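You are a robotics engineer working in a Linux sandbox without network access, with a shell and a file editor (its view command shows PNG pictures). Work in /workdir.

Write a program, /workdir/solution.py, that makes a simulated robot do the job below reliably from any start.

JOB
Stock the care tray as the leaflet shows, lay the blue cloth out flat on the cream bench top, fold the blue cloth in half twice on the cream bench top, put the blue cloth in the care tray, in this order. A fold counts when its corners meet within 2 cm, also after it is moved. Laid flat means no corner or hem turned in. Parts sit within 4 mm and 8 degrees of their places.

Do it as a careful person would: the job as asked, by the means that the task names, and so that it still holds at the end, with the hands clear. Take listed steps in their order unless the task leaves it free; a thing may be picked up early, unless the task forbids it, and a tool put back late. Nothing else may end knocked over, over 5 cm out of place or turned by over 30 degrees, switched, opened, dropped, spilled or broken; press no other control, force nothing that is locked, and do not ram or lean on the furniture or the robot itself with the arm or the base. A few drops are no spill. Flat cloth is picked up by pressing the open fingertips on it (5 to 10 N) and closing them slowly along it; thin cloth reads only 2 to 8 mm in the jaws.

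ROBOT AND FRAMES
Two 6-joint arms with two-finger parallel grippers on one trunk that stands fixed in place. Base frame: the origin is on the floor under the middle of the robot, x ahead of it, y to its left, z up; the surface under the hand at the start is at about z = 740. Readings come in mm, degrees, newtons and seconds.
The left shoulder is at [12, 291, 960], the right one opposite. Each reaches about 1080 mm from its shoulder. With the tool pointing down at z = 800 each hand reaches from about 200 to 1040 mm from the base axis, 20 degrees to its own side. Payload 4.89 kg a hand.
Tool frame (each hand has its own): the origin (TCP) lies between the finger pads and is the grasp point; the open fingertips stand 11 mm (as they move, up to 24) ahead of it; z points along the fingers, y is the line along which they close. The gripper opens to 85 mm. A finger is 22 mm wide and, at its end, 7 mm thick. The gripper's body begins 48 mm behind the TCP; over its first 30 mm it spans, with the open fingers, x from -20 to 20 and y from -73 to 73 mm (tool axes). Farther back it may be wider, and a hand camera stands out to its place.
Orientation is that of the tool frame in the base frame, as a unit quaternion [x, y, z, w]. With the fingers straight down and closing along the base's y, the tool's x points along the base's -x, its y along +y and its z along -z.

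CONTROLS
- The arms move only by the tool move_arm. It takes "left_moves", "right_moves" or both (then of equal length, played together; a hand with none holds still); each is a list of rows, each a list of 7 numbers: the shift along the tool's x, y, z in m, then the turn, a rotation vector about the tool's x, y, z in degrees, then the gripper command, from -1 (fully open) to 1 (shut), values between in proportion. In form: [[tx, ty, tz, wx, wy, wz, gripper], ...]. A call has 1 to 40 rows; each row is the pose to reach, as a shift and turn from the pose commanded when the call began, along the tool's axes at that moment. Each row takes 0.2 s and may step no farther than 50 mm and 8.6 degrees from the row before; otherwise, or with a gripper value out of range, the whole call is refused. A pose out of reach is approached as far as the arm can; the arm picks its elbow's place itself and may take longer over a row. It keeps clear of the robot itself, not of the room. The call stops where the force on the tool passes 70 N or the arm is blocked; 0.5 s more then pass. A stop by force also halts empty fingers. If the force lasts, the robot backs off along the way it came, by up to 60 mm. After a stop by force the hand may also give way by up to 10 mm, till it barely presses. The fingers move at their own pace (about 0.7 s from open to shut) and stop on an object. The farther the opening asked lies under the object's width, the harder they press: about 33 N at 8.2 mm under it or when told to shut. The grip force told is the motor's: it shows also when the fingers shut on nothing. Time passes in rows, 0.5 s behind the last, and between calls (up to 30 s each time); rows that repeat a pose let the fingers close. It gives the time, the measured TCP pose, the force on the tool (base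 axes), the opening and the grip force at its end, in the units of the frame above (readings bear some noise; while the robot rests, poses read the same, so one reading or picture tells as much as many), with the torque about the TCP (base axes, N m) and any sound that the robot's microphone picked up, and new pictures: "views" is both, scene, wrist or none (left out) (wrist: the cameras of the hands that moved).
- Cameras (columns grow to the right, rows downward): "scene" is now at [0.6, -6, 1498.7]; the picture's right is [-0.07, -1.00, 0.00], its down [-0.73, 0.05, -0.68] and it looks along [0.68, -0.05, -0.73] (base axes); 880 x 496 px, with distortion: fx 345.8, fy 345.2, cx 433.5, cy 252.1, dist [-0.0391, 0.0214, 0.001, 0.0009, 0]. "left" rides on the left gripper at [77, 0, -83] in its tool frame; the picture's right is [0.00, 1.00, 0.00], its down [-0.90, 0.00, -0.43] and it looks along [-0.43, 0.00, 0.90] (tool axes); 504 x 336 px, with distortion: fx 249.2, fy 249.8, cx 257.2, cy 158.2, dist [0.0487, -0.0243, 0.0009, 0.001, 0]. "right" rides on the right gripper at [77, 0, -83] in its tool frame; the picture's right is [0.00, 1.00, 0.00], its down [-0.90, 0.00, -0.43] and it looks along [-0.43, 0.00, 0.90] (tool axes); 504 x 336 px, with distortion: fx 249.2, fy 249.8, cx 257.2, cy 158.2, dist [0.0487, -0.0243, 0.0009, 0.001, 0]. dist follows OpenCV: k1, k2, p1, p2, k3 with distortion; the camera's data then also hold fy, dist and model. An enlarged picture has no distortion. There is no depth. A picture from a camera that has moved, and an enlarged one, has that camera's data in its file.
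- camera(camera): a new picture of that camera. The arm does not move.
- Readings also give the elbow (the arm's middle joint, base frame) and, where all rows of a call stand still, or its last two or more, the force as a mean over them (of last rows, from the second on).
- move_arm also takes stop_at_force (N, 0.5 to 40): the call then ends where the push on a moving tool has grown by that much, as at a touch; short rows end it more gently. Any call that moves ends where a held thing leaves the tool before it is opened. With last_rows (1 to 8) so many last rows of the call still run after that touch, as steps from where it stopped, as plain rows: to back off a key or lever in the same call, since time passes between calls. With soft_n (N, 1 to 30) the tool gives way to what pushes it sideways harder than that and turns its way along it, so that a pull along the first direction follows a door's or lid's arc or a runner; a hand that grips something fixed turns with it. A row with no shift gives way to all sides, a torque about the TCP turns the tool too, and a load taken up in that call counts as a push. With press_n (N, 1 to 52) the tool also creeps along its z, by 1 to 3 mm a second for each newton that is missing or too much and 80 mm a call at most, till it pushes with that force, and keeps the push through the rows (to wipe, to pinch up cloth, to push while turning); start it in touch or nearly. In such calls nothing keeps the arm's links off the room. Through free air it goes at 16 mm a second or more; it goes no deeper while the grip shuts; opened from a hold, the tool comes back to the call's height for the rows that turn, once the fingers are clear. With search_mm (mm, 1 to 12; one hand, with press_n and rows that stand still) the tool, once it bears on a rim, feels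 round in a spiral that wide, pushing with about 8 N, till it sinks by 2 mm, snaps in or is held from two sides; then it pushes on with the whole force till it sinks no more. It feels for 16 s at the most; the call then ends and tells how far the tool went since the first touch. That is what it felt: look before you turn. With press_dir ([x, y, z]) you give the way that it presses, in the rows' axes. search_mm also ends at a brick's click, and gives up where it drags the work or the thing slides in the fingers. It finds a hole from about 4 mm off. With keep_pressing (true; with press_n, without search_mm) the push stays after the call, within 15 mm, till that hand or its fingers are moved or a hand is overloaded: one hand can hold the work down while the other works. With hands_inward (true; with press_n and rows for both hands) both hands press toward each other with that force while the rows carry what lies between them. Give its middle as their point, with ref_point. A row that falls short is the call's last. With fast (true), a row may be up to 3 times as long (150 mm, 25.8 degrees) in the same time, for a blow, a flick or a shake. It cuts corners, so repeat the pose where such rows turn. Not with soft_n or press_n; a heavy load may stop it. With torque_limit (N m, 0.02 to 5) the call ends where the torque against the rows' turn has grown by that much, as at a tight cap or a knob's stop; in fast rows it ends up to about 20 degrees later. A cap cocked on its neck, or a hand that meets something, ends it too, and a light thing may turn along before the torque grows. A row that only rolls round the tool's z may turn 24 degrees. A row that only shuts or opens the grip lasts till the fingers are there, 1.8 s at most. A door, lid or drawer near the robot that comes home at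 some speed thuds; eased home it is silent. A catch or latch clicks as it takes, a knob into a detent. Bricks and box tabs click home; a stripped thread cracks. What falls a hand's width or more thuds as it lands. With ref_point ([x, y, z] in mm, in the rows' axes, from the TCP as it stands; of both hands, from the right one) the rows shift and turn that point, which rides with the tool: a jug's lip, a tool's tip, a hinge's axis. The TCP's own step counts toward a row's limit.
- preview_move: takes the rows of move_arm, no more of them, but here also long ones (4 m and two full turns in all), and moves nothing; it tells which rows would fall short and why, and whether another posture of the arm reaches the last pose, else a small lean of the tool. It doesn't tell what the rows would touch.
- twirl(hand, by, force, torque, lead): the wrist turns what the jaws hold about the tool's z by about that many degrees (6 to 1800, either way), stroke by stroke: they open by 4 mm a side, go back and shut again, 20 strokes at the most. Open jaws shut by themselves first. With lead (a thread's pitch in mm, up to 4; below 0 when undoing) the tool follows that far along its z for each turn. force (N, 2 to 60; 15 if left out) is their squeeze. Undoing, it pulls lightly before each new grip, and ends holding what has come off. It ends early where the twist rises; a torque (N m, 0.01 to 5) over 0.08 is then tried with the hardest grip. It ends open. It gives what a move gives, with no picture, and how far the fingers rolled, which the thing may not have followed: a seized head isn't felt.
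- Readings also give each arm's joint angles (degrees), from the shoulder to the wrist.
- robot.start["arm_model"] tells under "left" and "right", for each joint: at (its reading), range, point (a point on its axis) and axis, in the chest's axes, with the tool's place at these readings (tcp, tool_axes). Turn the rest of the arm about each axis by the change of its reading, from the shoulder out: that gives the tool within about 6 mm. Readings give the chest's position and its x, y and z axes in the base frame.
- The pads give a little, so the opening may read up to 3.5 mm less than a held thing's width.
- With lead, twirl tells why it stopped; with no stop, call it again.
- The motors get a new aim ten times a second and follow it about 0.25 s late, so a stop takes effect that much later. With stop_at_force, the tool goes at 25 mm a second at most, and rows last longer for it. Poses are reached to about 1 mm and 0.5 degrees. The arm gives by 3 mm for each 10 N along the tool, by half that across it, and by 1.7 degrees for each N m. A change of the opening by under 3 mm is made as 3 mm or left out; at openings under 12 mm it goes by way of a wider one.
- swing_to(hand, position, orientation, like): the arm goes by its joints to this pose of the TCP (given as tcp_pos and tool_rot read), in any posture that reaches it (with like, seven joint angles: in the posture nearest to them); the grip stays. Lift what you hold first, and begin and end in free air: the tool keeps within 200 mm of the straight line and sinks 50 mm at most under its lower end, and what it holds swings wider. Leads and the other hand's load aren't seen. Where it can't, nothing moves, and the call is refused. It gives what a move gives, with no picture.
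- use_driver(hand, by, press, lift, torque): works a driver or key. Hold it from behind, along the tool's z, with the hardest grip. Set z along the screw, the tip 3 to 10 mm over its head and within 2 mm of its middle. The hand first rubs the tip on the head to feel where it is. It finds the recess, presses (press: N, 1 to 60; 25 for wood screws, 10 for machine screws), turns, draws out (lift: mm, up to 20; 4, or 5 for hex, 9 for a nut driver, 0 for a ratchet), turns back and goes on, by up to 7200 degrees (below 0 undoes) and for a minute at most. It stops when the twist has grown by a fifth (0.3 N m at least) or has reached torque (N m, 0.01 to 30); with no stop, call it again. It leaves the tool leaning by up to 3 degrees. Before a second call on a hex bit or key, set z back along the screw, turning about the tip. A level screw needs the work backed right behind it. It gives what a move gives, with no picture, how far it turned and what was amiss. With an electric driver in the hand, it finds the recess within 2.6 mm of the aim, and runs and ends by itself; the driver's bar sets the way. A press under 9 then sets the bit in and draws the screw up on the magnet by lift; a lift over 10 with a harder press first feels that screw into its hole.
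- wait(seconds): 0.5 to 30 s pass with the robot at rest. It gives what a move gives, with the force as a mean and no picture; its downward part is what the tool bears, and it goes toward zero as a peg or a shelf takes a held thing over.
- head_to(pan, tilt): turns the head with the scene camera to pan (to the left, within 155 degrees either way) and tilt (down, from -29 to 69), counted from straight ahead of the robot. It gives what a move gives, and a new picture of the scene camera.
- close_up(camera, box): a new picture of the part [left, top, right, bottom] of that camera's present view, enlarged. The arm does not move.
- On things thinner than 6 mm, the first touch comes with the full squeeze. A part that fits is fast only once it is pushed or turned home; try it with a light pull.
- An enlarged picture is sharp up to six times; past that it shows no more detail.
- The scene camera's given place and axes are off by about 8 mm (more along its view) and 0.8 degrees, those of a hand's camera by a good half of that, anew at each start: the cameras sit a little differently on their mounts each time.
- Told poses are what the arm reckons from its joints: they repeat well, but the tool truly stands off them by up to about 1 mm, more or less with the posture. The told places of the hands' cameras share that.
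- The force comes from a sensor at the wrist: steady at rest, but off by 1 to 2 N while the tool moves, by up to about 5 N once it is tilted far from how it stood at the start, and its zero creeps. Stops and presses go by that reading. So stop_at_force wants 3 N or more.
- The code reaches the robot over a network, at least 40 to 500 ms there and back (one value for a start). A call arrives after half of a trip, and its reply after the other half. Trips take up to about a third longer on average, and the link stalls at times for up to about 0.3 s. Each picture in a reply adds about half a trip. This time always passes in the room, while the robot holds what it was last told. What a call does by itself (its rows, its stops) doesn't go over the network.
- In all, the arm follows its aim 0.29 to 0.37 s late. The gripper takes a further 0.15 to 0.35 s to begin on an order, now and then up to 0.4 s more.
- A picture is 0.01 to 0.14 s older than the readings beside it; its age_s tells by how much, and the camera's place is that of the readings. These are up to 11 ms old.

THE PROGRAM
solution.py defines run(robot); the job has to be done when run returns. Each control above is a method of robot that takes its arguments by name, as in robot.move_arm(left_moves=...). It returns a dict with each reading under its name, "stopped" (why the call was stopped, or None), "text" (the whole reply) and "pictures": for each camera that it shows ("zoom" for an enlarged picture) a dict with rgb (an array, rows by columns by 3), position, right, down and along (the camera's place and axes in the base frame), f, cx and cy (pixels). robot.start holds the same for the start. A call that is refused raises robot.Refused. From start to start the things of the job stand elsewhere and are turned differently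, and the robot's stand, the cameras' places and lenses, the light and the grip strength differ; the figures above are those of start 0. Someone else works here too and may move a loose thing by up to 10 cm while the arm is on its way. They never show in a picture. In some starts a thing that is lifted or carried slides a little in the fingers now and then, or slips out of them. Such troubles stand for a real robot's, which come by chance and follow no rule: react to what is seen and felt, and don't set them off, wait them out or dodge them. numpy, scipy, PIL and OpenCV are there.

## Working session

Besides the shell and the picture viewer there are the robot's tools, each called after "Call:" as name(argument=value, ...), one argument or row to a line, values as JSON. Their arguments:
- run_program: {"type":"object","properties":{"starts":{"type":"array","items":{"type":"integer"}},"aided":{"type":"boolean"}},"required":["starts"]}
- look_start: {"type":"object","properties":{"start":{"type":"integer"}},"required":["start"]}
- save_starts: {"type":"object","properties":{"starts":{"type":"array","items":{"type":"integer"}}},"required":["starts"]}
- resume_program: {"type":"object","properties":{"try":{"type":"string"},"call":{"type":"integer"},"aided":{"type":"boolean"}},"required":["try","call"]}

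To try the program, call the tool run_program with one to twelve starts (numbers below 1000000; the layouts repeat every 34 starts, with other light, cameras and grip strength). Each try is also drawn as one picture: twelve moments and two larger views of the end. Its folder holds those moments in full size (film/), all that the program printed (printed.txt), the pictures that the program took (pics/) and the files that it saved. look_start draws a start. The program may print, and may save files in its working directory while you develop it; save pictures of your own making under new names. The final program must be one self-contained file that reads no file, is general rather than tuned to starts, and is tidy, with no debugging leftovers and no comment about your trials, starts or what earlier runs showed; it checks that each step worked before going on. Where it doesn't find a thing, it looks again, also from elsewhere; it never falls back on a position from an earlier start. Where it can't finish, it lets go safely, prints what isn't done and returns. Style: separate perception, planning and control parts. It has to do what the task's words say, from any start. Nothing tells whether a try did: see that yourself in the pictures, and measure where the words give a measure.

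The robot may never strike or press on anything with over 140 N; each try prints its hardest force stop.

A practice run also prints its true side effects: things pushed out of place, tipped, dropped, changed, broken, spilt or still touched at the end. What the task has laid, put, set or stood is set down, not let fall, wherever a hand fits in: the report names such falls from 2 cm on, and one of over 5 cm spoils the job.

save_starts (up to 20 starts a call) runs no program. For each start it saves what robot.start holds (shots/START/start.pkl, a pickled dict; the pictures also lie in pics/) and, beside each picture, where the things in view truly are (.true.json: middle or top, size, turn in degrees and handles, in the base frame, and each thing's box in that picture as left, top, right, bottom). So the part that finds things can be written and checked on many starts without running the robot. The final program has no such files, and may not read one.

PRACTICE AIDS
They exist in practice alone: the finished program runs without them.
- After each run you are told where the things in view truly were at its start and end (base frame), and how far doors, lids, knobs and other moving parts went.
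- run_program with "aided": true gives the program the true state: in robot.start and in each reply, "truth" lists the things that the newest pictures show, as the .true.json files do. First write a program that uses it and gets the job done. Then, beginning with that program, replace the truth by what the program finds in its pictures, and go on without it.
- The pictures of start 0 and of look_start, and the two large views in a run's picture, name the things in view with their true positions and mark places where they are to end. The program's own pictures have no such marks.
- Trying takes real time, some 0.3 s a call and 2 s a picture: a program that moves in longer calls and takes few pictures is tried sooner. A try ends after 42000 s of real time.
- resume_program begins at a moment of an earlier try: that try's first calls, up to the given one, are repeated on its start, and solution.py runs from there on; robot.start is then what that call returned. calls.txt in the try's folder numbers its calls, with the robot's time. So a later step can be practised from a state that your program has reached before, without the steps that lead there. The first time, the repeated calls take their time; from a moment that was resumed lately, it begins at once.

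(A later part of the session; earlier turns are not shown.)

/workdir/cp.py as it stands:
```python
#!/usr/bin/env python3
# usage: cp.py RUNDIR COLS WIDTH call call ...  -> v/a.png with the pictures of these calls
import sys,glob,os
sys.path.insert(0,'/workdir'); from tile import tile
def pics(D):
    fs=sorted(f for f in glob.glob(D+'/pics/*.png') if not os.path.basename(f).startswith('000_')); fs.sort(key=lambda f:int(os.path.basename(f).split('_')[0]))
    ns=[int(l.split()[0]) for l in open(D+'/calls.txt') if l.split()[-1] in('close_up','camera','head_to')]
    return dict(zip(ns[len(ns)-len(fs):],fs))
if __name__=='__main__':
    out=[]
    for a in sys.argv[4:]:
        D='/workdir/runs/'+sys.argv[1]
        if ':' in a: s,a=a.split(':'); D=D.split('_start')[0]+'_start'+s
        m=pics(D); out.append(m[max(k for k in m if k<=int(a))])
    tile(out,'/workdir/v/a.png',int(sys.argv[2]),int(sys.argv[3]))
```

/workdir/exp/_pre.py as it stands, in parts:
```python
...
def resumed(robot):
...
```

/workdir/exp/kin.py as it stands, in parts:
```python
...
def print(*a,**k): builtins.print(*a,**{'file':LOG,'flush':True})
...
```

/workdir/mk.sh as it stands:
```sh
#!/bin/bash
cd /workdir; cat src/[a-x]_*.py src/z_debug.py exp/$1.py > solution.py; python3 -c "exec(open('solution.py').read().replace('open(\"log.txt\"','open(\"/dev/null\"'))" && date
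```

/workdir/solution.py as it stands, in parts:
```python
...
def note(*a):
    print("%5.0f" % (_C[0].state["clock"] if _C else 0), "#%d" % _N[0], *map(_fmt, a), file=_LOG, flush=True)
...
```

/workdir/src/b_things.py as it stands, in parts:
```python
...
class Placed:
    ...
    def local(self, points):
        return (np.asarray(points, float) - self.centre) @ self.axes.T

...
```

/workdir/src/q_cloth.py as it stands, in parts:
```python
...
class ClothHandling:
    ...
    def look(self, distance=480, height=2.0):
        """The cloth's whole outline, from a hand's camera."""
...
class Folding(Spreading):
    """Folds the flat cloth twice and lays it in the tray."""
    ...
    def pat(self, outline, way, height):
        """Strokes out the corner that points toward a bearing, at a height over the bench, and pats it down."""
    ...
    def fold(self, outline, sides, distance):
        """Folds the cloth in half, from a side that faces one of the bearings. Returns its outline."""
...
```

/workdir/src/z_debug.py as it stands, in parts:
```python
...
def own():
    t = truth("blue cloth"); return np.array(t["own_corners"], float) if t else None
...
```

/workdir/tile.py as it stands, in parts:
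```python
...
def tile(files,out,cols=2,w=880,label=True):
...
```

```bash
cd /workdir && python3 exp/t_raise.py '086*'; cat gp.sh lg.sh; W=260 ./lg.sh '086_start85' '.' 400 | tail -45
```

```text
86/78  flat 1,1,13,5  edge 1,-6,10,5     f1 1,6,1,1     edge 1,5,-7,-7    c-d -1,-2  -3,-4  f2 1,3,13,12  -4,-2 -1,-1 -2,1 G12
86/79  flat 4,1,1,6   edge 5,-14,-4,6    f1 3,18,7,1    edge 4,18,1,-5    c-d -3,2   -4,1   f2 3,6,6,9    2,3 9,8 5,8 G12
86/80  flat 1,1,2,5   edge 1,-5,-12,5    f1 1,12,10,5   edge 1,12,7,0     c-d 1,0    -3,3   f2 1,7,9,9    2,-9 5,-5 3,-7 G11
86/81  flat 11,2,1,6  edge 11,-10,-1,5   f1 8,11,12,6   edge 8,11,3,-3    c-d -5,6   -6,7   f2 2,6,8,8    -10,-3 3,8 -8,3 G17
86/82  flat 3,1,1,1   edge 3,-12,-3,1    f1 2,8,11,1    edge 3,9,6,-5     c-d -3,-3  -5,0   f2 1,5,4,14   -5,0 3,3 -6,5 G15
86/84  flat 1,1,4,1   edge 1,-6,1,1      f1 1,6,2,1     edge 1,6,-1,-10   c-d -11,2  -5,5   f2 1,3,6,14   -5,5 0,-1 -17,-6 G22
86/85  flat 11,1,1,1  edge 14,-16,-6,1   f1 14,28,8,1   edge 9,17,-4,-5   c-d -11,18 -10,21 f2 7,4,1,12   -25,17 26,24 12,9 G51
86/85  flat 1,4,1,13  edge 1,-3,-14,12   f1 1,6,25,13   edge 1,3,23,7     c-d 10,16  2,22   f2 1,1,4,4    -5,-7 -10,15 -19,-3 G22
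86/86  flat 12,8,4,14 edge 12,-3,-5,14   f1 9,8,17,13   edge 9,7,10,7     c-d -2,-5  -3,-1  f2 5,5,8,8    -4,-1 4,5 -3,7 G10
86/87  flat 1,2,1,1   edge 1,-6,-11,1    f1 1,4,8,1     edge 1,4,5,-3     c-d 2,-1   1,-2   f2 1,2,3,8    0,-4 1,-2 1,0 G7
86/88  flat 2,5,1,1   edge 2,-5,-4,2     f1 2,7,8,1     edge 1,6,2,-12    c-d -9,3   0,3    f2 1,1,4,14   -1,-5 -1,-3 -7,-5 G15
86/89  flat 5,1,1,1   edge 6,-13,-13,1   f1 2,12,16,1   edge 3,11,9,-6    c-d -3,-1  -2,-3  f2 2,3,4,13   -2,1 1,0 -3,5 G12
86/90  flat 3,3,6,1   edge 4,-2,0,1      f1 4,3,10,1    edge 3,2,1,-4     c-d -4,9   -5,11  f2 3,2,3,12   -2,14 4,9 -3,3 G14
#!/bin/bash
W=175 ./lg.sh "$1" 'GAP (fold|stow)|scooped|FLAT|BOTCH' | sed -E 's/^[0-9]+ #[0-9]+ //; s/GAP //; s/ sil (\[[0-9,]*\]) \[[0-9,]*\]/ \1/; s/(\.[0-9])[0-9]/\1/g' | paste -sd' ' | sed 's/== /\n/g; s/scooped/|/g'
#!/bin/bash
# usage: lg.sh RUN PATTERN [NLINES]  : filtered logs
cd /workdir; for d in runs/$1; do echo "== ${d#runs/}"; grep -E "$2" $d/log.txt | grep -v "^ *File\|STOP stopped in row .* the force on the tool ch" | sed -E 's/\.0*([], )])/\1/g; s/(worktop|wood|beeswax|touch-up) //; s/^ +//' | cut -c1-${W:-130} | tail -${3:-100}; done
2033 #973 TRUE 0.51 [[809,127,753],[797,135,765],[809,414,746],[801,419,741]]
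2033 #973 edge 7 [529.1,269.2,740] -0.10
2033 #973 GAP fold ((11 [8,-5,5]) (19 [-12,8,12])) sil [293,147,298,143] [290,143,303,141] 5.56
2033 #973 at [[280,26,13],[268,33,25],[280,313,6],[272,317,1]]
2045 #977 agrees 1 182
2057 #979 SHIFT ((0 0 [1.9,1.5,0.8]) (10 10 [-1.1,2.2,0.1]))
2065 #984 TRUE 0.50 [[545,143,753],[552,155,764],[832,128,743],[838,136,741]]
2065 #984 edge 35 [529,209.8,740] -0.10
2065 #984 GAP shifted ((18 [7,12,11]) (10 [-6,-8,2])) sil [148,298,144,289] [142,306,139,288] 8.27
2075 #988 agrees 0 183
2082 #990 SHIFT ((0 0 [3.3,-0.4,0.9]) (0 0 [2.4,0.3,0.4]))
2093 #998 TRUE 0.50 [[510,142,747],[520,158,763],[802,126,743],[808,134,741]]
2093 #998 tray wrong 1
2093 #998 edge 29 [529,209.1,740] -0.10
2093 #998 CLASP 14.9 [[-16,180],[-18,41],[272,27],[288,168]] true [[-19,40,7],[-9,56,23],[273,24,3],[279,33,1]]
2103 #1002 agrees 0 325
2111 #1004 scooped (-0/40 10/26)
2115 #1006 clasped ((2.30 2.27) (2.30 4.21)) [[-5,40,8],[-3,62,7],[271,29,3],[276,37,1]]
2120 #1008 PIC 1008 drift [-10,2,0] [[191,29,79],[193,51,76],[270,30,3],[276,38,1]]
2120 #1009 PIC 1009 drift [-4,4.5,0] [[191,29,79],[193,51,76],[270,30,3],[276,38,1]]
2123 #1011 down [[252,31,13],[255,54,11],[273,31,2],[277,37,1]]
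2136 #1017 TRUE 0.26 [[786,135,744],[795,153,744],[800,131,741],[805,138,741]]
2136 #1017 edge 0 [529,214.1,740] -0.10
2136 #1017 GAP fold 23 [2,3,0,1] [[5,7,0],[-14,4,3],[-5,22,3]] sil [147,151,151,145] [144,150,149,140] 3.35
2136 #1017 at [[257,33,4],[266,51,4],[271,29,1],[276,36,1]]
2147 #1021 agrees 13 156
2157 #1023 SHIFT ((0 0 [1.7,0.7,1.4]) (4 0 [3,0.9,1.7]))
2164 #1028 TRUE 0.25 [[546,155,743],[564,153,743],[543,141,741],[550,136,741]]
2164 #1028 edge 49 [529,211.3,740] -0.10
2164 #1028 GAP shifted 24 [2,3,0,1] [[7,-5,0],[3,14,2],[21,12,2]] sil [146,145,145,154] [147,143,143,152] 2.41
2174 #1032 agrees 1 153
2180 #1034 SHIFT ((0 0 [2.8,0.3,1.9]) (0 0 [2,0.4,1.5]))
2191 #1042 TRUE 0.26 [[515,153,741],[533,152,744],[513,140,737],[520,135,735]]
2191 #1042 edge 38 [529,213.7,740] -0.11
2191 #1042 CLASP 7.60 [[-15,181],[-16,40],[133,41],[126,189]] true [[-14,51,1],[4,50,4],[-16,38,-3],[-9,33,-5]]
2201 #1046 agrees 0 211
2209 #1048 scooped (0/40 0/26)
2213 #1050 clasped ((4.40 3.61) (3.20 6.64)) [[-17,53,17],[3,52,7],[-17,41,15],[-10,36,11]]
2222 #1052 tray wrong 2
2230 #1056 PIC 1056 hang [[3,-59,-5],[7,-60,-26],[2,-71,-9],[3,-75,-12]]
2242 #1062 TRUE 0.26 [[642,-77,750],[658,-76,750],[636,-86,748],[637,-90,747]]
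2242 #1062 edge 20 [528.6,-22.2,740] -0.10
2242 #1062 GAP stow 25 [3,2,0,1] [[-1,4,1],[5,13,3],[21,14,3]] sil [145,149,147,153] [139,146,144,149] 3.62
2242 #1062 GAP stow spread 4.73 219.2 -141.4
2242 #1062 DONE
```

```bash
cd /workdir && cat > exp/p3.py <<'E'
def run(robot):
  try:
    control, survey = resumed(robot); f = Folding(control, survey); w = f.world; ahead = w.bench.yaw
    def say(tag):
        C = w.bench.local(own()); print(tag, C.round().astype(int).tolist())
    o = f.look(384); say("before")
    for s in (45, -45): f.pat(o, ahead + s, 8)
    o = f.look(384); say("after")
    o = f.fold(o, [ahead + 90, ahead - 90], 400); say("fold2")
    f.pat(o, ahead + f.turned / 2, 11); o = f.look(320); say("after")
  except Exception: print(traceback.format_exc())
E
./res.sh p3 086_start85
```

```text
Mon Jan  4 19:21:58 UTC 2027
```

Call:
resume_program(
  try="086_start85",
  call=973,
  aided=true,
)

```text
start 85: the program ran to its end; ended at 2183 s after 72 calls; force stops 0; side effects: none; picture: runs/090_start85/film.png
truly, at the start (base frame, mm): care tray middle [711.0, -68.0, 760.0], turned -96.0 degrees; worktop oil bottle middle [886.0, -84.0, 793.0], turned 92.0 degrees; wood soap bottle middle [936.0, -363.0, 789.0], turned -163.0 degrees; beeswax jar middle [611.0, -400.0, 766.0], turned -79.0 degrees; touch-up stick middle [806.0, -286.0, 775.0], turned -104.0 degrees; touch-up pen middle [911.0, -40.0, 776.0], turned -90.0 degrees; blue cloth middle [773.0, 264.0, 757.0], its own corners [[754.0, 379.0, 741.0], [772.0, 283.0, 741.0], [868.0, 176.0, 741.0], [698.0, 277.0, 741.0]], 27% lying open; cream bench top top [930.0, 100.0, 740.0], turned -90.0 degrees; care tray top [715.0, -22.0, 746.0], turned -96.0 degrees
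truly, at the end (base frame, mm): care tray middle [711.0, -68.0, 760.0], turned -96.0 degrees; worktop oil bottle middle [776.0, -180.0, 799.0], turned -95.0 degrees; wood soap bottle middle [725.0, -174.0, 795.0], turned -95.0 degrees; beeswax jar middle [668.0, -169.0, 772.0], turned -96.0 degrees; touch-up stick middle [615.0, -138.0, 781.0], turned -133.0 degrees; touch-up pen middle [610.0, -190.0, 782.0], turned -170.0 degrees; blue cloth middle [742.0, 211.0, 744.0], its own corners [[797.0, 135.0, 749.0], [799.0, 160.0, 743.0], [808.0, 135.0, 741.0], [813.0, 142.0, 741.0]], 26% lying open; cream bench top top [930.0, 100.0, 740.0], turned -90.0 degrees; care tray top [715.0, -22.0, 746.0], turned -96.0 degrees
before [[279, 27, 13], [267, 35, 25], [276, 314, 6], [268, 319, 1]]
after [[291, 23, 12], [279, 25, 26], [276, 310, 5], [268, 315, 1]]
fold2 [[262, 36, 19], [275, 58, 4], [279, 34, 1], [284, 41, 1]]
after [[268, 34, 9], [270, 59, 3], [279, 34, 1], [284, 41, 1]]
```

```bash
cd /workdir && cp -r src old/src_pat && cp src_086/*.py src/ && python3 final.py use && wc -l solution.py && cat final.py | head -60
```

```text
unused globals []
hole undefined {'BLOCK_TOP'} unused set()
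3036 lines; over 130: 0
3035 solution.py
"""builds final/solution.py from src, without the debug lines, and checks names"""
import glob,re,ast,builtins,os,sys
s=''.join(open(f).read() for f in sorted(glob.glob('/workdir/src/[a-x]_*.py')))
pat=re.compile(r'(?<![\w.])(note|truth|show|hang|hung|report|bl|save_cal|own|drawn)\(')
keep=[]
for l in s.split('\n'):
    if pat.search(l):
        if not re.match(r' *(t = truth|t, known = truth|note\(|if .*: note\(|show\(|hung\(|report\(|save_cal\()',l): print('?? ',l)
    else: keep.append(l)
s='\n'.join(keep); os.makedirs('/workdir/final',exist_ok=True); open('/workdir/final/solution.py','w').write(s)
tree=ast.parse(s); G={}; exec(s,G)
loads=[n.id for n in ast.walk(tree) if isinstance(n,ast.Name) and isinstance(n.ctx,ast.Load)]
attrs=[n.attr for n in ast.walk(tree) if isinstance(n,ast.Attribute) and isinstance(n.ctx,ast.Load)]
print('unused globals',[g for g in G if g not in loads and not g.startswith('__') and g!='run'])
for c in [n for n in tree.body if isinstance(n,ast.ClassDef)]:
    u=[k for k in vars(G[c.name]) if not k.startswith('__') and k not in attrs]
    u+=[n.attr for n in ast.walk(c) if isinstance(n,ast.Attribute) and isinstance(n.ctx,ast.Store) and n.attr not in attrs]
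    if u: print('unused in',c.name,u)
for f in [n for n in tree.body if isinstance(n,ast.FunctionDef)]+[m for c in tree.body if isinstance(c,ast.ClassDef) for m in c.body if isinstance(m,ast.FunctionDef)]:
    st={n.id for n in ast.walk(f) if isinstance(n,ast.Name) and isinstance(n.ctx,ast.Store)}|{a.arg for a in ast.walk(f) if isinstance(a,ast.arg)}|{n.name for n in ast.walk(f) if isinstance(n,(ast.FunctionDef,ast.ExceptHandler)) and n is not f and n.name}
    ld={n.id for n in ast.walk(f) if isinstance(n,ast.Name) and isinstance(n.ctx,ast.Load)}
    a=ld-st-set(G)-set(dir(builtins)); b=st-ld-{'_','self','cls'}
    if a or b: print(f.name,'undefined',a,'unused',b)
L=s.split('\n'); print(len(L),'lines; over 130:',sum(len(l)>130 for l in L))
if 'use' in sys.argv: open('/workdir/solution.py','w').write(s)
```

```bash
cd /workdir && cmp solution.py final/solution.py && echo same && diff -r src src_086 && echo src_same; grep -c "note(" solution.py; ls runs | tail -3
```

```text
same
src_same
0
088_start84
089_start63
090_start85
```

Call:
run_program(
  starts=[100,101,102,103,104,105,106,107,108,109,110,111],
)

```text
start 100: the program ran to its end; ended at 945 s after 454 calls; force stops 0; side effects: none; picture: runs/091_start100/film.png
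truly, at the start (base frame, mm): care tray middle [630.0, -138.0, 760.0], turned -86.0 degrees; worktop oil bottle middle [671.0, -550.0, 793.0], turned -157.0 degrees; wood soap bottle middle [791.0, -14.0, 789.0], turned -64.0 degrees; beeswax jar middle [724.0, -435.0, 766.0], turned 83.0 degrees; touch-up stick middle [826.0, -207.0, 775.0], turned -151.0 degrees; touch-up pen middle [893.0, -1.0, 776.0], turned -56.0 degrees; blue cloth middle [710.0, 195.0, 757.0], its own corners [[683.0, 303.0, 741.0], [684.0, 194.0, 741.0], [807.0, 80.0, 746.0], [646.0, 237.0, 743.0]], 25% lying open; cream bench top top [880.0, 0.0, 740.0], turned -90.0 degrees; care tray top [627.0, -92.0, 746.0], turned -86.0 degrees
truly, at the end (base frame, mm): care tray middle [630.0, -138.0, 760.0], turned -86.0 degrees; worktop oil bottle middle [714.0, -237.0, 799.0], turned -87.0 degrees; wood soap bottle middle [662.0, -241.0, 795.0], turned -87.0 degrees; beeswax jar middle [606.0, -244.0, 772.0], turned -86.0 degrees; touch-up stick middle [549.0, -222.0, 781.0], turned 170.0 degrees; touch-up pen middle [552.0, -274.0, 782.0], turned -137.0 degrees; blue cloth middle [620.0, -93.0, 749.0], its own corners [[554.0, -172.0, 747.0], [560.0, -172.0, 748.0], [561.0, -175.0, 752.0], [568.0, -167.0, 761.0]], 27% lying open; cream bench top top [880.0, 0.0, 740.0], turned -90.0 degrees; care tray top [627.0, -92.0, 746.0], turned -86.0 degrees
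Done: the tray is stocked, and the cloth lies folded in it.

start 101: the program ran to its end; ended at 786 s after 423 calls; force stops 0; side effects: none; picture: runs/091_start101/film.png
truly, at the start (base frame, mm): care tray middle [628.0, -159.0, 760.0], turned -89.0 degrees; worktop oil bottle middle [840.0, -249.0, 793.0], turned -178.0 degrees; wood soap bottle middle [844.0, -173.0, 789.0], turned 121.0 degrees; beeswax jar middle [649.0, -440.0, 766.0], turned -82.0 degrees; touch-up stick middle [924.0, -396.0, 775.0], turned 78.0 degrees; touch-up pen middle [915.0, -101.0, 776.0], turned -80.0 degrees; blue cloth middle [719.0, 216.0, 758.0], its own corners [[705.0, 331.0, 741.0], [697.0, 222.0, 741.0], [805.0, 92.0, 743.0], [654.0, 248.0, 741.0]], 28% lying open; cream bench top top [880.0, 0.0, 740.0], turned -90.0 degrees; care tray top [627.0, -113.0, 746.0], turned -89.0 degrees
truly, at the end (base frame, mm): care tray middle [628.0, -159.0, 760.0], turned -89.0 degrees; worktop oil bottle middle [707.0, -262.0, 799.0], turned -90.0 degrees; wood soap bottle middle [655.0, -264.0, 795.0], turned -88.0 degrees; beeswax jar middle [598.0, -265.0, 772.0], turned -88.0 degrees; touch-up stick middle [542.0, -240.0, 781.0], turned 58.0 degrees; touch-up pen middle [543.0, -291.0, 782.0], turned -50.0 degrees; blue cloth middle [622.0, -116.0, 749.0], its own corners [[553.0, -183.0, 759.0], [557.0, -189.0, 750.0], [551.0, -188.0, 747.0], [552.0, -184.0, 747.0]], 27% lying open; cream bench top top [880.0, 0.0, 740.0], turned -90.0 degrees; care tray top [627.0, -113.0, 746.0], turned -89.0 degrees
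Done: the tray is stocked, and the cloth lies folded in it.

start 102: the program ran to its end; ended at 704 s after 417 calls; force stops 0; side effects: none; picture: runs/091_start102/film.png
truly, at the start (base frame, mm): care tray middle [657.0, -251.0, 760.0], turned -94.0 degrees; worktop oil bottle middle [721.0, -503.0, 793.0], turned 64.0 degrees; wood soap bottle middle [524.0, -538.0, 789.0], turned -122.0 degrees; beeswax jar middle [616.0, -499.0, 766.0], turned 174.0 degrees; touch-up stick middle [866.0, -278.0, 775.0], turned 145.0 degrees; touch-up pen middle [886.0, -156.0, 776.0], turned -83.0 degrees; blue cloth middle [673.0, 76.0, 758.0], its own corners [[610.0, 171.0, 741.0], [649.0, 75.0, 741.0], [789.0, 17.0, 741.0], [631.0, 71.0, 782.0]], 20% lying open; cream bench top top [880.0, -100.0, 740.0], turned -90.0 degrees; care tray top [661.0, -205.0, 746.0], turned -94.0 degrees
truly, at the end (base frame, mm): care tray middle [657.0, -251.0, 760.0], turned -94.0 degrees; worktop oil bottle middle [727.0, -361.0, 799.0], turned -93.0 degrees; wood soap bottle middle [676.0, -357.0, 795.0], turned -95.0 degrees; beeswax jar middle [618.0, -353.0, 772.0], turned -94.0 degrees; touch-up stick middle [564.0, -323.0, 781.0], turned 124.0 degrees; touch-up pen middle [561.0, -375.0, 782.0], turned -63.0 degrees; blue cloth middle [657.0, -202.0, 749.0], its own corners [[581.0, -268.0, 752.0], [584.0, -265.0, 747.0], [582.0, -264.0, 756.0], [582.0, -270.0, 752.0]], 26% lying open; cream bench top top [880.0, -100.0, 740.0], turned -90.0 degrees; care tray top [661.0, -205.0, 746.0], turned -94.0 degrees
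Done: the tray is stocked, and the cloth lies folded in it.

start 103: the program ran to its end; ended at 652 s after 401 calls; force stops 0; side effects: none; picture: runs/091_start103/film.png
truly, at the start (base frame, mm): care tray middle [660.0, -220.0, 760.0], turned -90.0 degrees; worktop oil bottle middle [703.0, -525.0, 793.0], turned -90.0 degrees; wood soap bottle middle [539.0, -427.0, 789.0], turned -2.0 degrees; beeswax jar middle [886.0, -215.0, 766.0], turned -69.0 degrees; touch-up stick middle [895.0, -307.0, 775.0], turned -139.0 degrees; touch-up pen middle [897.0, -132.0, 776.0], turned -73.0 degrees; blue cloth middle [661.0, 143.0, 757.0], its own corners [[657.0, 269.0, 741.0], [666.0, 164.0, 740.0], [752.0, 32.0, 741.0], [601.0, 159.0, 741.0]], 26% lying open; cream bench top top [880.0, -50.0, 740.0], turned -90.0 degrees; care tray top [660.0, -174.0, 746.0], turned -90.0 degrees
truly, at the end (base frame, mm): care tray middle [660.0, -220.0, 760.0], turned -90.0 degrees; worktop oil bottle middle [738.0, -325.0, 799.0], turned -86.0 degrees; wood soap bottle middle [686.0, -325.0, 795.0], turned -89.0 degrees; beeswax jar middle [629.0, -325.0, 772.0], turned -89.0 degrees; touch-up stick middle [573.0, -299.0, 781.0], turned -167.0 degrees; touch-up pen middle [573.0, -351.0, 782.0], turned -43.0 degrees; blue cloth middle [657.0, -173.0, 749.0], its own corners [[582.0, -238.0, 752.0], [591.0, -246.0, 753.0], [588.0, -244.0, 754.0], [586.0, -239.0, 747.0]], 27% lying open; cream bench top top [880.0, -50.0, 740.0], turned -90.0 degrees; care tray top [660.0, -174.0, 746.0], turned -90.0 degrees
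Done: the tray is stocked, and the cloth lies folded in it.

start 104: the program ran to its end; ended at 1440 s after 729 calls; force stops 0; side effects: none; picture: runs/091_start104/film.png
truly, at the start (base frame, mm): care tray middle [654.0, -105.0, 760.0], turned -93.0 degrees; worktop oil bottle middle [717.0, -393.0, 793.0], turned -23.0 degrees; wood soap bottle middle [629.0, -412.0, 789.0], turned -64.0 degrees; beeswax jar middle [867.0, -240.0, 766.0], turned -28.0 degrees; touch-up stick middle [845.0, 21.0, 775.0], turned -83.0 degrees; touch-up pen middle [809.0, 86.0, 776.0], turned -92.0 degrees; blue cloth middle [702.0, 305.0, 757.0], its own corners [[629.0, 402.0, 741.0], [664.0, 311.0, 743.0], [813.0, 267.0, 741.0], [689.0, 310.0, 780.0]], 19% lying open; cream bench top top [880.0, 100.0, 740.0], turned -90.0 degrees; care tray top [657.0, -59.0, 746.0], turned -93.0 degrees
truly, at the end (base frame, mm): care tray middle [654.0, -105.0, 760.0], turned -93.0 degrees; worktop oil bottle middle [728.0, -213.0, 799.0], turned -91.0 degrees; wood soap bottle middle [675.0, -211.0, 795.0], turned -92.0 degrees; beeswax jar middle [619.0, -208.0, 772.0], turned -92.0 degrees; touch-up stick middle [564.0, -180.0, 781.0], turned -103.0 degrees; touch-up pen middle [562.0, -231.0, 782.0], turned 178.0 degrees; blue cloth middle [653.0, -51.0, 749.0], its own corners [[580.0, -124.0, 756.0], [595.0, -124.0, 753.0], [581.0, -120.0, 747.0], [623.0, -82.0, 747.0]], 25% lying open; cream bench top top [880.0, 100.0, 740.0], turned -90.0 degrees; care tray top [657.0, -59.0, 746.0], turned -93.0 degrees
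Beginning again with the cloth: it does not lie folded in the tray.
Done: the tray is stocked, and the cloth lies folded in it.

start 105: the program ran to its end; ended at 708 s after 401 calls; force stops 0; side effects: none; picture: runs/091_start105/film.png
truly, at the start (base frame, mm): care tray middle [660.0, 20.0, 760.0], turned -84.0 degrees; worktop oil bottle middle [848.0, -160.0, 793.0], turned 93.0 degrees; wood soap bottle middle [830.0, -77.0, 789.0], turned -95.0 degrees; beeswax jar middle [670.0, -195.0, 766.0], turned 24.0 degrees; touch-up stick middle [783.0, -199.0, 775.0], turned -11.0 degrees; touch-up pen middle [814.0, 35.0, 776.0], turned -77.0 degrees; blue cloth middle [683.0, 417.0, 759.0], its own corners [[677.0, 545.0, 744.0], [655.0, 428.0, 741.0], [767.0, 329.0, 741.0], [648.0, 416.0, 785.0]], 19% lying open; cream bench top top [880.0, 200.0, 740.0], turned -90.0 degrees; care tray top [655.0, 66.0, 746.0], turned -84.0 degrees
truly, at the end (base frame, mm): care tray middle [659.0, 20.0, 760.0], turned -84.0 degrees; worktop oil bottle middle [746.0, -76.0, 799.0], turned -84.0 degrees; wood soap bottle middle [695.0, -81.0, 795.0], turned -85.0 degrees; beeswax jar middle [639.0, -88.0, 772.0], turned -84.0 degrees; touch-up stick middle [581.0, -67.0, 781.0], turned -42.0 degrees; touch-up pen middle [586.0, -119.0, 782.0], turned -57.0 degrees; blue cloth middle [648.0, 68.0, 749.0], its own corners [[591.0, -12.0, 755.0], [583.0, -4.0, 753.0], [583.0, -8.0, 747.0], [587.0, 2.0, 758.0]], 26% lying open; cream bench top top [880.0, 200.0, 740.0], turned -90.0 degrees; care tray top [655.0, 66.0, 746.0], turned -84.0 degrees
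Done: the tray is stocked, and the cloth lies folded in it.

start 106: the program ran to its end; ended at 692 s after 431 calls; force stops 0; side effects: none; picture: runs/091_start106/film.png
truly, at the start (base frame, mm): care tray middle [640.0, -70.0, 760.0], turned -96.0 degrees; worktop oil bottle middle [858.0, -146.0, 793.0], turned -87.0 degrees; wood soap bottle middle [714.0, -287.0, 789.0], turned 97.0 degrees; beeswax jar middle [537.0, -362.0, 766.0], turned 64.0 degrees; touch-up stick middle [835.0, 27.0, 775.0], turned -139.0 degrees; touch-up pen middle [859.0, -16.0, 776.0], turned -117.0 degrees; blue cloth middle [676.0, 261.0, 756.0], its own corners [[654.0, 382.0, 745.0], [667.0, 281.0, 740.0], [799.0, 201.0, 749.0], [592.0, 263.0, 741.0]], 28% lying open; cream bench top top [880.0, 100.0, 740.0], turned -90.0 degrees; care tray top [645.0, -25.0, 746.0], turned -96.0 degrees
truly, at the end (base frame, mm): care tray middle [640.0, -70.0, 760.0], turned -96.0 degrees; worktop oil bottle middle [706.0, -183.0, 799.0], turned -96.0 degrees; wood soap bottle middle [655.0, -178.0, 795.0], turned -96.0 degrees; beeswax jar middle [599.0, -172.0, 772.0], turned -94.0 degrees; touch-up stick middle [545.0, -140.0, 781.0], turned -160.0 degrees; touch-up pen middle [541.0, -192.0, 782.0], turned -107.0 degrees; blue cloth middle [642.0, -20.0, 749.0], its own corners [[566.0, -90.0, 747.0], [574.0, -88.0, 757.0], [575.0, -95.0, 749.0], [572.0, -87.0, 748.0]], 27% lying open; cream bench top top [880.0, 100.0, 740.0], turned -90.0 degrees; care tray top [645.0, -25.0, 746.0], turned -96.0 degrees
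Done: the tray is stocked, and the cloth lies folded in it.

start 107: the program ran to its end; ended at 710 s after 432 calls; force stops 0; side effects: none; picture: runs/091_start107/film.png
truly, at the start (base frame, mm): care tray middle [641.0, -109.0, 760.0], turned 94.0 degrees; worktop oil bottle middle [837.0, -325.0, 793.0], turned 130.0 degrees; wood soap bottle middle [842.0, -204.0, 789.0], turned 120.0 degrees; beeswax jar middle [608.0, -475.0, 766.0], turned 176.0 degrees; touch-up stick middle [728.0, -374.0, 775.0], turned 6.0 degrees; touch-up pen middle [857.0, 44.0, 776.0], turned -121.0 degrees; blue cloth middle [648.0, 223.0, 760.0], its own corners [[657.0, 346.0, 743.0], [670.0, 245.0, 741.0], [715.0, 98.0, 741.0], [623.0, 270.0, 785.0]], 20% lying open; cream bench top top [880.0, 50.0, 740.0], turned -90.0 degrees; care tray top [644.0, -155.0, 746.0], turned 94.0 degrees
truly, at the end (base frame, mm): care tray middle [641.0, -109.0, 760.0], turned 94.0 degrees; worktop oil bottle middle [557.0, -8.0, 799.0], turned 93.0 degrees; wood soap bottle middle [609.0, -6.0, 795.0], turned 95.0 degrees; beeswax jar middle [666.0, -2.0, 772.0], turned 93.0 degrees; touch-up stick middle [723.0, -25.0, 781.0], turned -14.0 degrees; touch-up pen middle [719.0, 26.0, 782.0], turned 159.0 degrees; blue cloth middle [645.0, -154.0, 750.0], its own corners [[581.0, -228.0, 752.0], [585.0, -230.0, 750.0], [578.0, -231.0, 751.0], [584.0, -232.0, 747.0]], 26% lying open; cream bench top top [880.0, 50.0, 740.0], turned -90.0 degrees; care tray top [644.0, -155.0, 746.0], turned 94.0 degrees
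Done: the tray is stocked, and the cloth lies folded in it.

start 108: the program ran to its end; ended at 1367 s after 813 calls; force stops 0; side effects: none; picture: runs/091_start108/film.png
truly, at the start (base frame, mm): care tray middle [684.0, -161.0, 760.0], turned -91.0 degrees; worktop oil bottle middle [868.0, -190.0, 793.0], turned -43.0 degrees; wood soap bottle middle [795.0, -368.0, 789.0], turned -171.0 degrees; beeswax jar middle [632.0, -370.0, 766.0], turned -156.0 degrees; touch-up stick middle [781.0, -466.0, 775.0], turned -48.0 degrees; touch-up pen middle [936.0, -128.0, 776.0], turned -121.0 degrees; blue cloth middle [698.0, 179.0, 756.0], its own corners [[686.0, 300.0, 743.0], [708.0, 211.0, 741.0], [780.0, 74.0, 741.0], [709.0, 237.0, 779.0]], 24% lying open; cream bench top top [930.0, 0.0, 740.0], turned -90.0 degrees; care tray top [684.0, -115.0, 746.0], turned -91.0 degrees
truly, at the end (base frame, mm): care tray middle [684.0, -161.0, 760.0], turned -91.0 degrees; worktop oil bottle middle [761.0, -266.0, 799.0], turned -91.0 degrees; wood soap bottle middle [709.0, -265.0, 795.0], turned -91.0 degrees; beeswax jar middle [651.0, -265.0, 772.0], turned -90.0 degrees; touch-up stick middle [595.0, -238.0, 781.0], turned -55.0 degrees; touch-up pen middle [595.0, -289.0, 782.0], turned -94.0 degrees; blue cloth middle [675.0, -108.0, 749.0], its own corners [[612.0, -184.0, 756.0], [609.0, -180.0, 752.0], [607.0, -180.0, 751.0], [611.0, -181.0, 758.0]], 26% lying open; cream bench top top [930.0, 0.0, 740.0], turned -90.0 degrees; care tray top [684.0, -115.0, 746.0], turned -91.0 degrees
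Beginning again with the cloth: the corners of the second fold do not meet.
Done: the tray is stocked, and the cloth lies folded in it.

start 109: the program ran to its end; ended at 1428 s after 780 calls; force stops 0; side effects: none; picture: runs/091_start109/film.png
truly, at the start (base frame, mm): care tray middle [670.0, -243.0, 760.0], turned -86.0 degrees; worktop oil bottle middle [684.0, -525.0, 793.0], turned 28.0 degrees; wood soap bottle middle [839.0, -501.0, 789.0], turned 20.0 degrees; beeswax jar middle [864.0, -422.0, 766.0], turned 20.0 degrees; touch-up stick middle [657.0, -444.0, 775.0], turned 122.0 degrees; touch-up pen middle [848.0, -135.0, 776.0], turned -67.0 degrees; blue cloth middle [777.0, 97.0, 757.0], its own corners [[780.0, 212.0, 741.0], [757.0, 107.0, 741.0], [841.0, -45.0, 754.0], [719.0, 149.0, 745.0]], 27% lying open; cream bench top top [930.0, -100.0, 740.0], turned -90.0 degrees; care tray top [667.0, -197.0, 746.0], turned -86.0 degrees
truly, at the end (base frame, mm): care tray middle [670.0, -243.0, 760.0], turned -86.0 degrees; worktop oil bottle middle [755.0, -343.0, 799.0], turned -85.0 degrees; wood soap bottle middle [703.0, -345.0, 795.0], turned -86.0 degrees; beeswax jar middle [646.0, -350.0, 772.0], turned -86.0 degrees; touch-up stick middle [588.0, -328.0, 781.0], turned 112.0 degrees; touch-up pen middle [592.0, -379.0, 782.0], turned -37.0 degrees; blue cloth middle [662.0, -193.0, 750.0], its own corners [[598.0, -268.0, 756.0], [599.0, -271.0, 756.0], [597.0, -268.0, 755.0], [611.0, -270.0, 758.0]], 26% lying open; cream bench top top [930.0, -100.0, 740.0], turned -90.0 degrees; care tray top [667.0, -197.0, 746.0], turned -86.0 degrees
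Beginning again with the cloth: it does not lie folded in the tray.
Done: the tray is stocked, and the cloth lies folded in it.

start 110: the program ran to its end; ended at 730 s after 457 calls; force stops 0; side effects: none; picture: runs/091_start110/film.png
truly, at the start (base frame, mm): care tray middle [705.0, -209.0, 760.0], turned -91.0 degrees; worktop oil bottle middle [980.0, -276.0, 793.0], turned 104.0 degrees; wood soap bottle middle [703.0, -453.0, 789.0], turned 131.0 degrees; beeswax jar middle [976.0, -390.0, 766.0], turned 145.0 degrees; touch-up stick middle [781.0, -522.0, 775.0], turned 49.0 degrees; touch-up pen middle [955.0, -92.0, 776.0], turned -64.0 degrees; blue cloth middle [778.0, 158.0, 757.0], its own corners [[722.0, 262.0, 741.0], [740.0, 161.0, 744.0], [865.0, 63.0, 741.0], [850.0, 199.0, 741.0]], 26% lying open; cream bench top top [930.0, -50.0, 740.0], turned -90.0 degrees; care tray top [705.0, -163.0, 746.0], turned -91.0 degrees
truly, at the end (base frame, mm): care tray middle [705.0, -209.0, 760.0], turned -91.0 degrees; worktop oil bottle middle [781.0, -316.0, 799.0], turned -92.0 degrees; wood soap bottle middle [730.0, -314.0, 795.0], turned -91.0 degrees; beeswax jar middle [671.0, -314.0, 772.0], turned -91.0 degrees; touch-up stick middle [616.0, -287.0, 781.0], turned 39.0 degrees; touch-up pen middle [616.0, -338.0, 782.0], turned -34.0 degrees; blue cloth middle [700.0, -160.0, 749.0], its own corners [[632.0, -235.0, 752.0], [632.0, -227.0, 750.0], [630.0, -232.0, 750.0], [631.0, -225.0, 758.0]], 26% lying open; cream bench top top [930.0, -50.0, 740.0], turned -90.0 degrees; care tray top [705.0, -163.0, 746.0], turned -91.0 degrees
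Done: the tray is stocked, and the cloth lies folded in it.

start 111: the program ran to its end; ended at 670 s after 431 calls; force stops 0; side effects: none; picture: runs/091_start111/film.png
truly, at the start (base frame, mm): care tray middle [716.0, -127.0, 760.0], turned -86.0 degrees; worktop oil bottle middle [756.0, -405.0, 793.0], turned 25.0 degrees; wood soap bottle middle [544.0, -279.0, 789.0], turned -43.0 degrees; beeswax jar middle [635.0, -345.0, 766.0], turned -157.0 degrees; touch-up stick middle [893.0, -286.0, 775.0], turned -159.0 degrees; touch-up pen middle [864.0, -69.0, 776.0], turned -113.0 degrees; blue cloth middle [673.0, 205.0, 757.0], its own corners [[634.0, 320.0, 744.0], [645.0, 221.0, 742.0], [776.0, 131.0, 741.0], [610.0, 175.0, 741.0]], 23% lying open; cream bench top top [930.0, 50.0, 740.0], turned -90.0 degrees; care tray top [713.0, -81.0, 746.0], turned -86.0 degrees
truly, at the end (base frame, mm): care tray middle [716.0, -127.0, 760.0], turned -86.0 degrees; worktop oil bottle middle [802.0, -226.0, 799.0], turned -83.0 degrees; wood soap bottle middle [749.0, -230.0, 795.0], turned -86.0 degrees; beeswax jar middle [692.0, -234.0, 772.0], turned -86.0 degrees; touch-up stick middle [634.0, -211.0, 781.0], turned -179.0 degrees; touch-up pen middle [639.0, -263.0, 782.0], turned -84.0 degrees; blue cloth middle [711.0, -80.0, 749.0], its own corners [[645.0, -159.0, 747.0], [646.0, -156.0, 747.0], [650.0, -153.0, 757.0], [654.0, -152.0, 751.0]], 27% lying open; cream bench top top [930.0, 50.0, 740.0], turned -90.0 degrees; care tray top [713.0, -81.0, 746.0], turned -86.0 degrees
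Done: the tray is stocked, and the cloth lies folded in it.
```

```bash
cd /workdir; cat p.py; ls runs/091_start104; ls runs/091_start104/pics | grep png | tr '\n' ' ' | sed 's/.png//g' | cut -c1-4000
```

```text
import sys; sys.path.insert(0,'/workdir')
from cp import pics; from tile import tile
out=[]
for a in sys.argv[3:]:
    import glob
    r,c=a.split(':'); m=pics(glob.glob('/workdir/runs/'+r+'*')[0])
    for c in c.split(','): out.append(m[max(k for k in m if k<=int(c))])
tile(out,'/workdir/v/a.png',int(sys.argv[1]),int(sys.argv[2]))
calls.txt
film
film.png
pics
printed.txt
solution.py
000_left 000_right 000_scene 003_scene 004_scene 005_scene 006_zoom 009_left 010_zoom 012_left 013_zoom 016_left 017_zoom 019_left 020_zoom 023_left 024_zoom 026_left 027_zoom 031_right 032_zoom 035_right 036_zoom 038_right 039_zoom 042_right 043_zoom 045_right 046_zoom 049_right 050_zoom 052_scene 053_zoom 054_scene 055_scene 056_zoom 058_right 059_zoom 062_right 063_zoom 069_right 070_zoom 073_right 074_zoom 076_right 077_zoom 078_right 079_zoom 087_right 088_zoom 090_right 092_zoom 094_right 095_zoom 098_right 099_zoom 105_right 106_zoom 108_right 109_zoom 112_right 113_zoom 114_right 115_zoom 122_right 123_zoom 126_right 127_zoom 129_right 130_zoom 136_right 137_zoom 139_right 140_zoom 143_right 144_zoom 145_right 146_zoom 153_right 154_zoom 158_left 159_zoom 161_left 162_zoom 168_left 169_zoom 171_left 172_zoom 174_left 175_zoom 177_left 178_zoom 184_left 185_zoom 188_left 189_zoom 191_left 192_zoom 197_left 198_zoom 201_left 202_zoom 204_left 205_zoom 206_left 207_zoom 214_left 215_zoom 217_scene 219_left 220_zoom 232_left 233_zoom 250_left 251_zoom 269_left 270_zoom 273_left 274_right 283_left 284_zoom 287_left 288_right 297_left 298_zoom 302_left 303_right 309_left 310_zoom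 314_left 315_right 321_left 322_zoom 324_left 325_zoom 329_left 330_right 335_left 336_right 343_left 344_zoom 347_left 348_right 355_left 356_zoom 359_left 360_right 367_left 368_zoom 370_left 371_zoom 374_left 375_right 380_left 382_right 388_left 389_zoom 392_left 393_right 400_left 401_zoom 404_left 405_right 412_left 413_zoom 415_left 416_zoom 419_left 420_right 425_scene 432_right 433_zoom 435_right 436_zoom 449_left 450_zoom 464_left 465_zoom 467_left 468_zoom 484_left 485_zoom 501_left 502_zoom 504_left 505_zoom 521_left 522_zoom 538_left 539_zoom 541_left 542_zoom 553_left 554_zoom 576_left 577_zoom 590_left 591_zoom 594_left 595_right 604_left 605_zoom 607_left 608_zoom 611_left 612_right 620_left 621_zoom 623_left 624_zoom 627_left 628_right 637_left 638_zoom 640_left 641_zoom 644_left 645_right 653_left 654_zoom 656_left 657_zoom 660_left 661_right 668_left 669_zoom 672_left 673_right 679_left 680_zoom 682_left 683_zoom 686_left 687_right 692_left 693_right 700_left 701_zoom 704_left 705_right 711_left 712_zoom 715_left 716_right 722_left 723_zoom 725_left 726_zoom 730_left 731_right 736_left 737_right 743_left 744_zoom 747_left 748_right 754_left 755_zoom 758_left 759_right 766_left 767_zoom 769_left 770_zoom 773_left 774_right 779_scene 786_right 787_zoom 
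```

View /workdir/runs/091_start104/film.png

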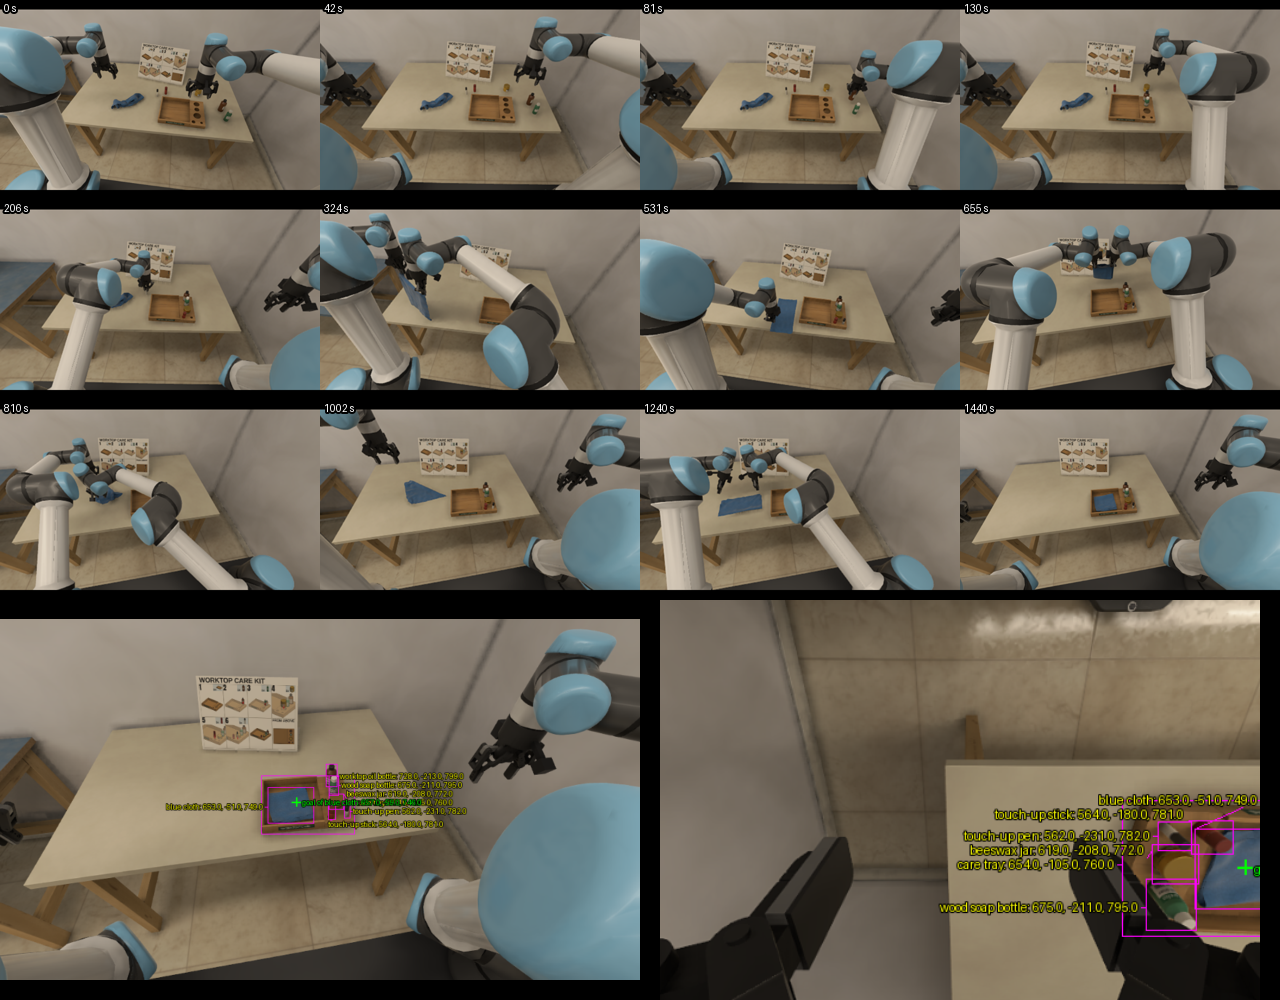

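```bash
cd /workdir && cat tile.py; python3 - <<'E'
from tile import tile
d='runs/091_start104/pics/'
tile([d+'%03d_zoom.png'%n for n in (657,669,680,701,712,723,744,755,767,787,401,436)],'v/a.png',4,400)
E
```

```text
#!/usr/bin/env python3
import sys, cv2, numpy as np, os
def tile(files,out,cols=2,w=880,label=True):
    ims=[]
    for f in files:
        im=cv2.imread(f) if isinstance(f,str) else f
        im=cv2.resize(im,(w,int(im.shape[0]*w/im.shape[1])),interpolation=cv2.INTER_AREA if w<im.shape[1] else cv2.INTER_CUBIC)
        if label and isinstance(f,str): cv2.putText(im,os.path.basename(f)[:-4],(4,14),0,0.5,(0,0,255),1)
        ims.append(im)
    h=max(i.shape[0] for i in ims)
    ims=[np.vstack([i,np.zeros((h-i.shape[0],w,3),np.uint8)]) for i in ims]
    while len(ims)%cols: ims.append(np.zeros((h,w,3),np.uint8))
    cv2.imwrite(out,np.vstack([np.hstack(ims[r:r+cols]) for r in range(0,len(ims),cols)]))
if __name__=='__main__':
    tile(sys.argv[4:],sys.argv[1],int(sys.argv[2]),int(sys.argv[3]))
```

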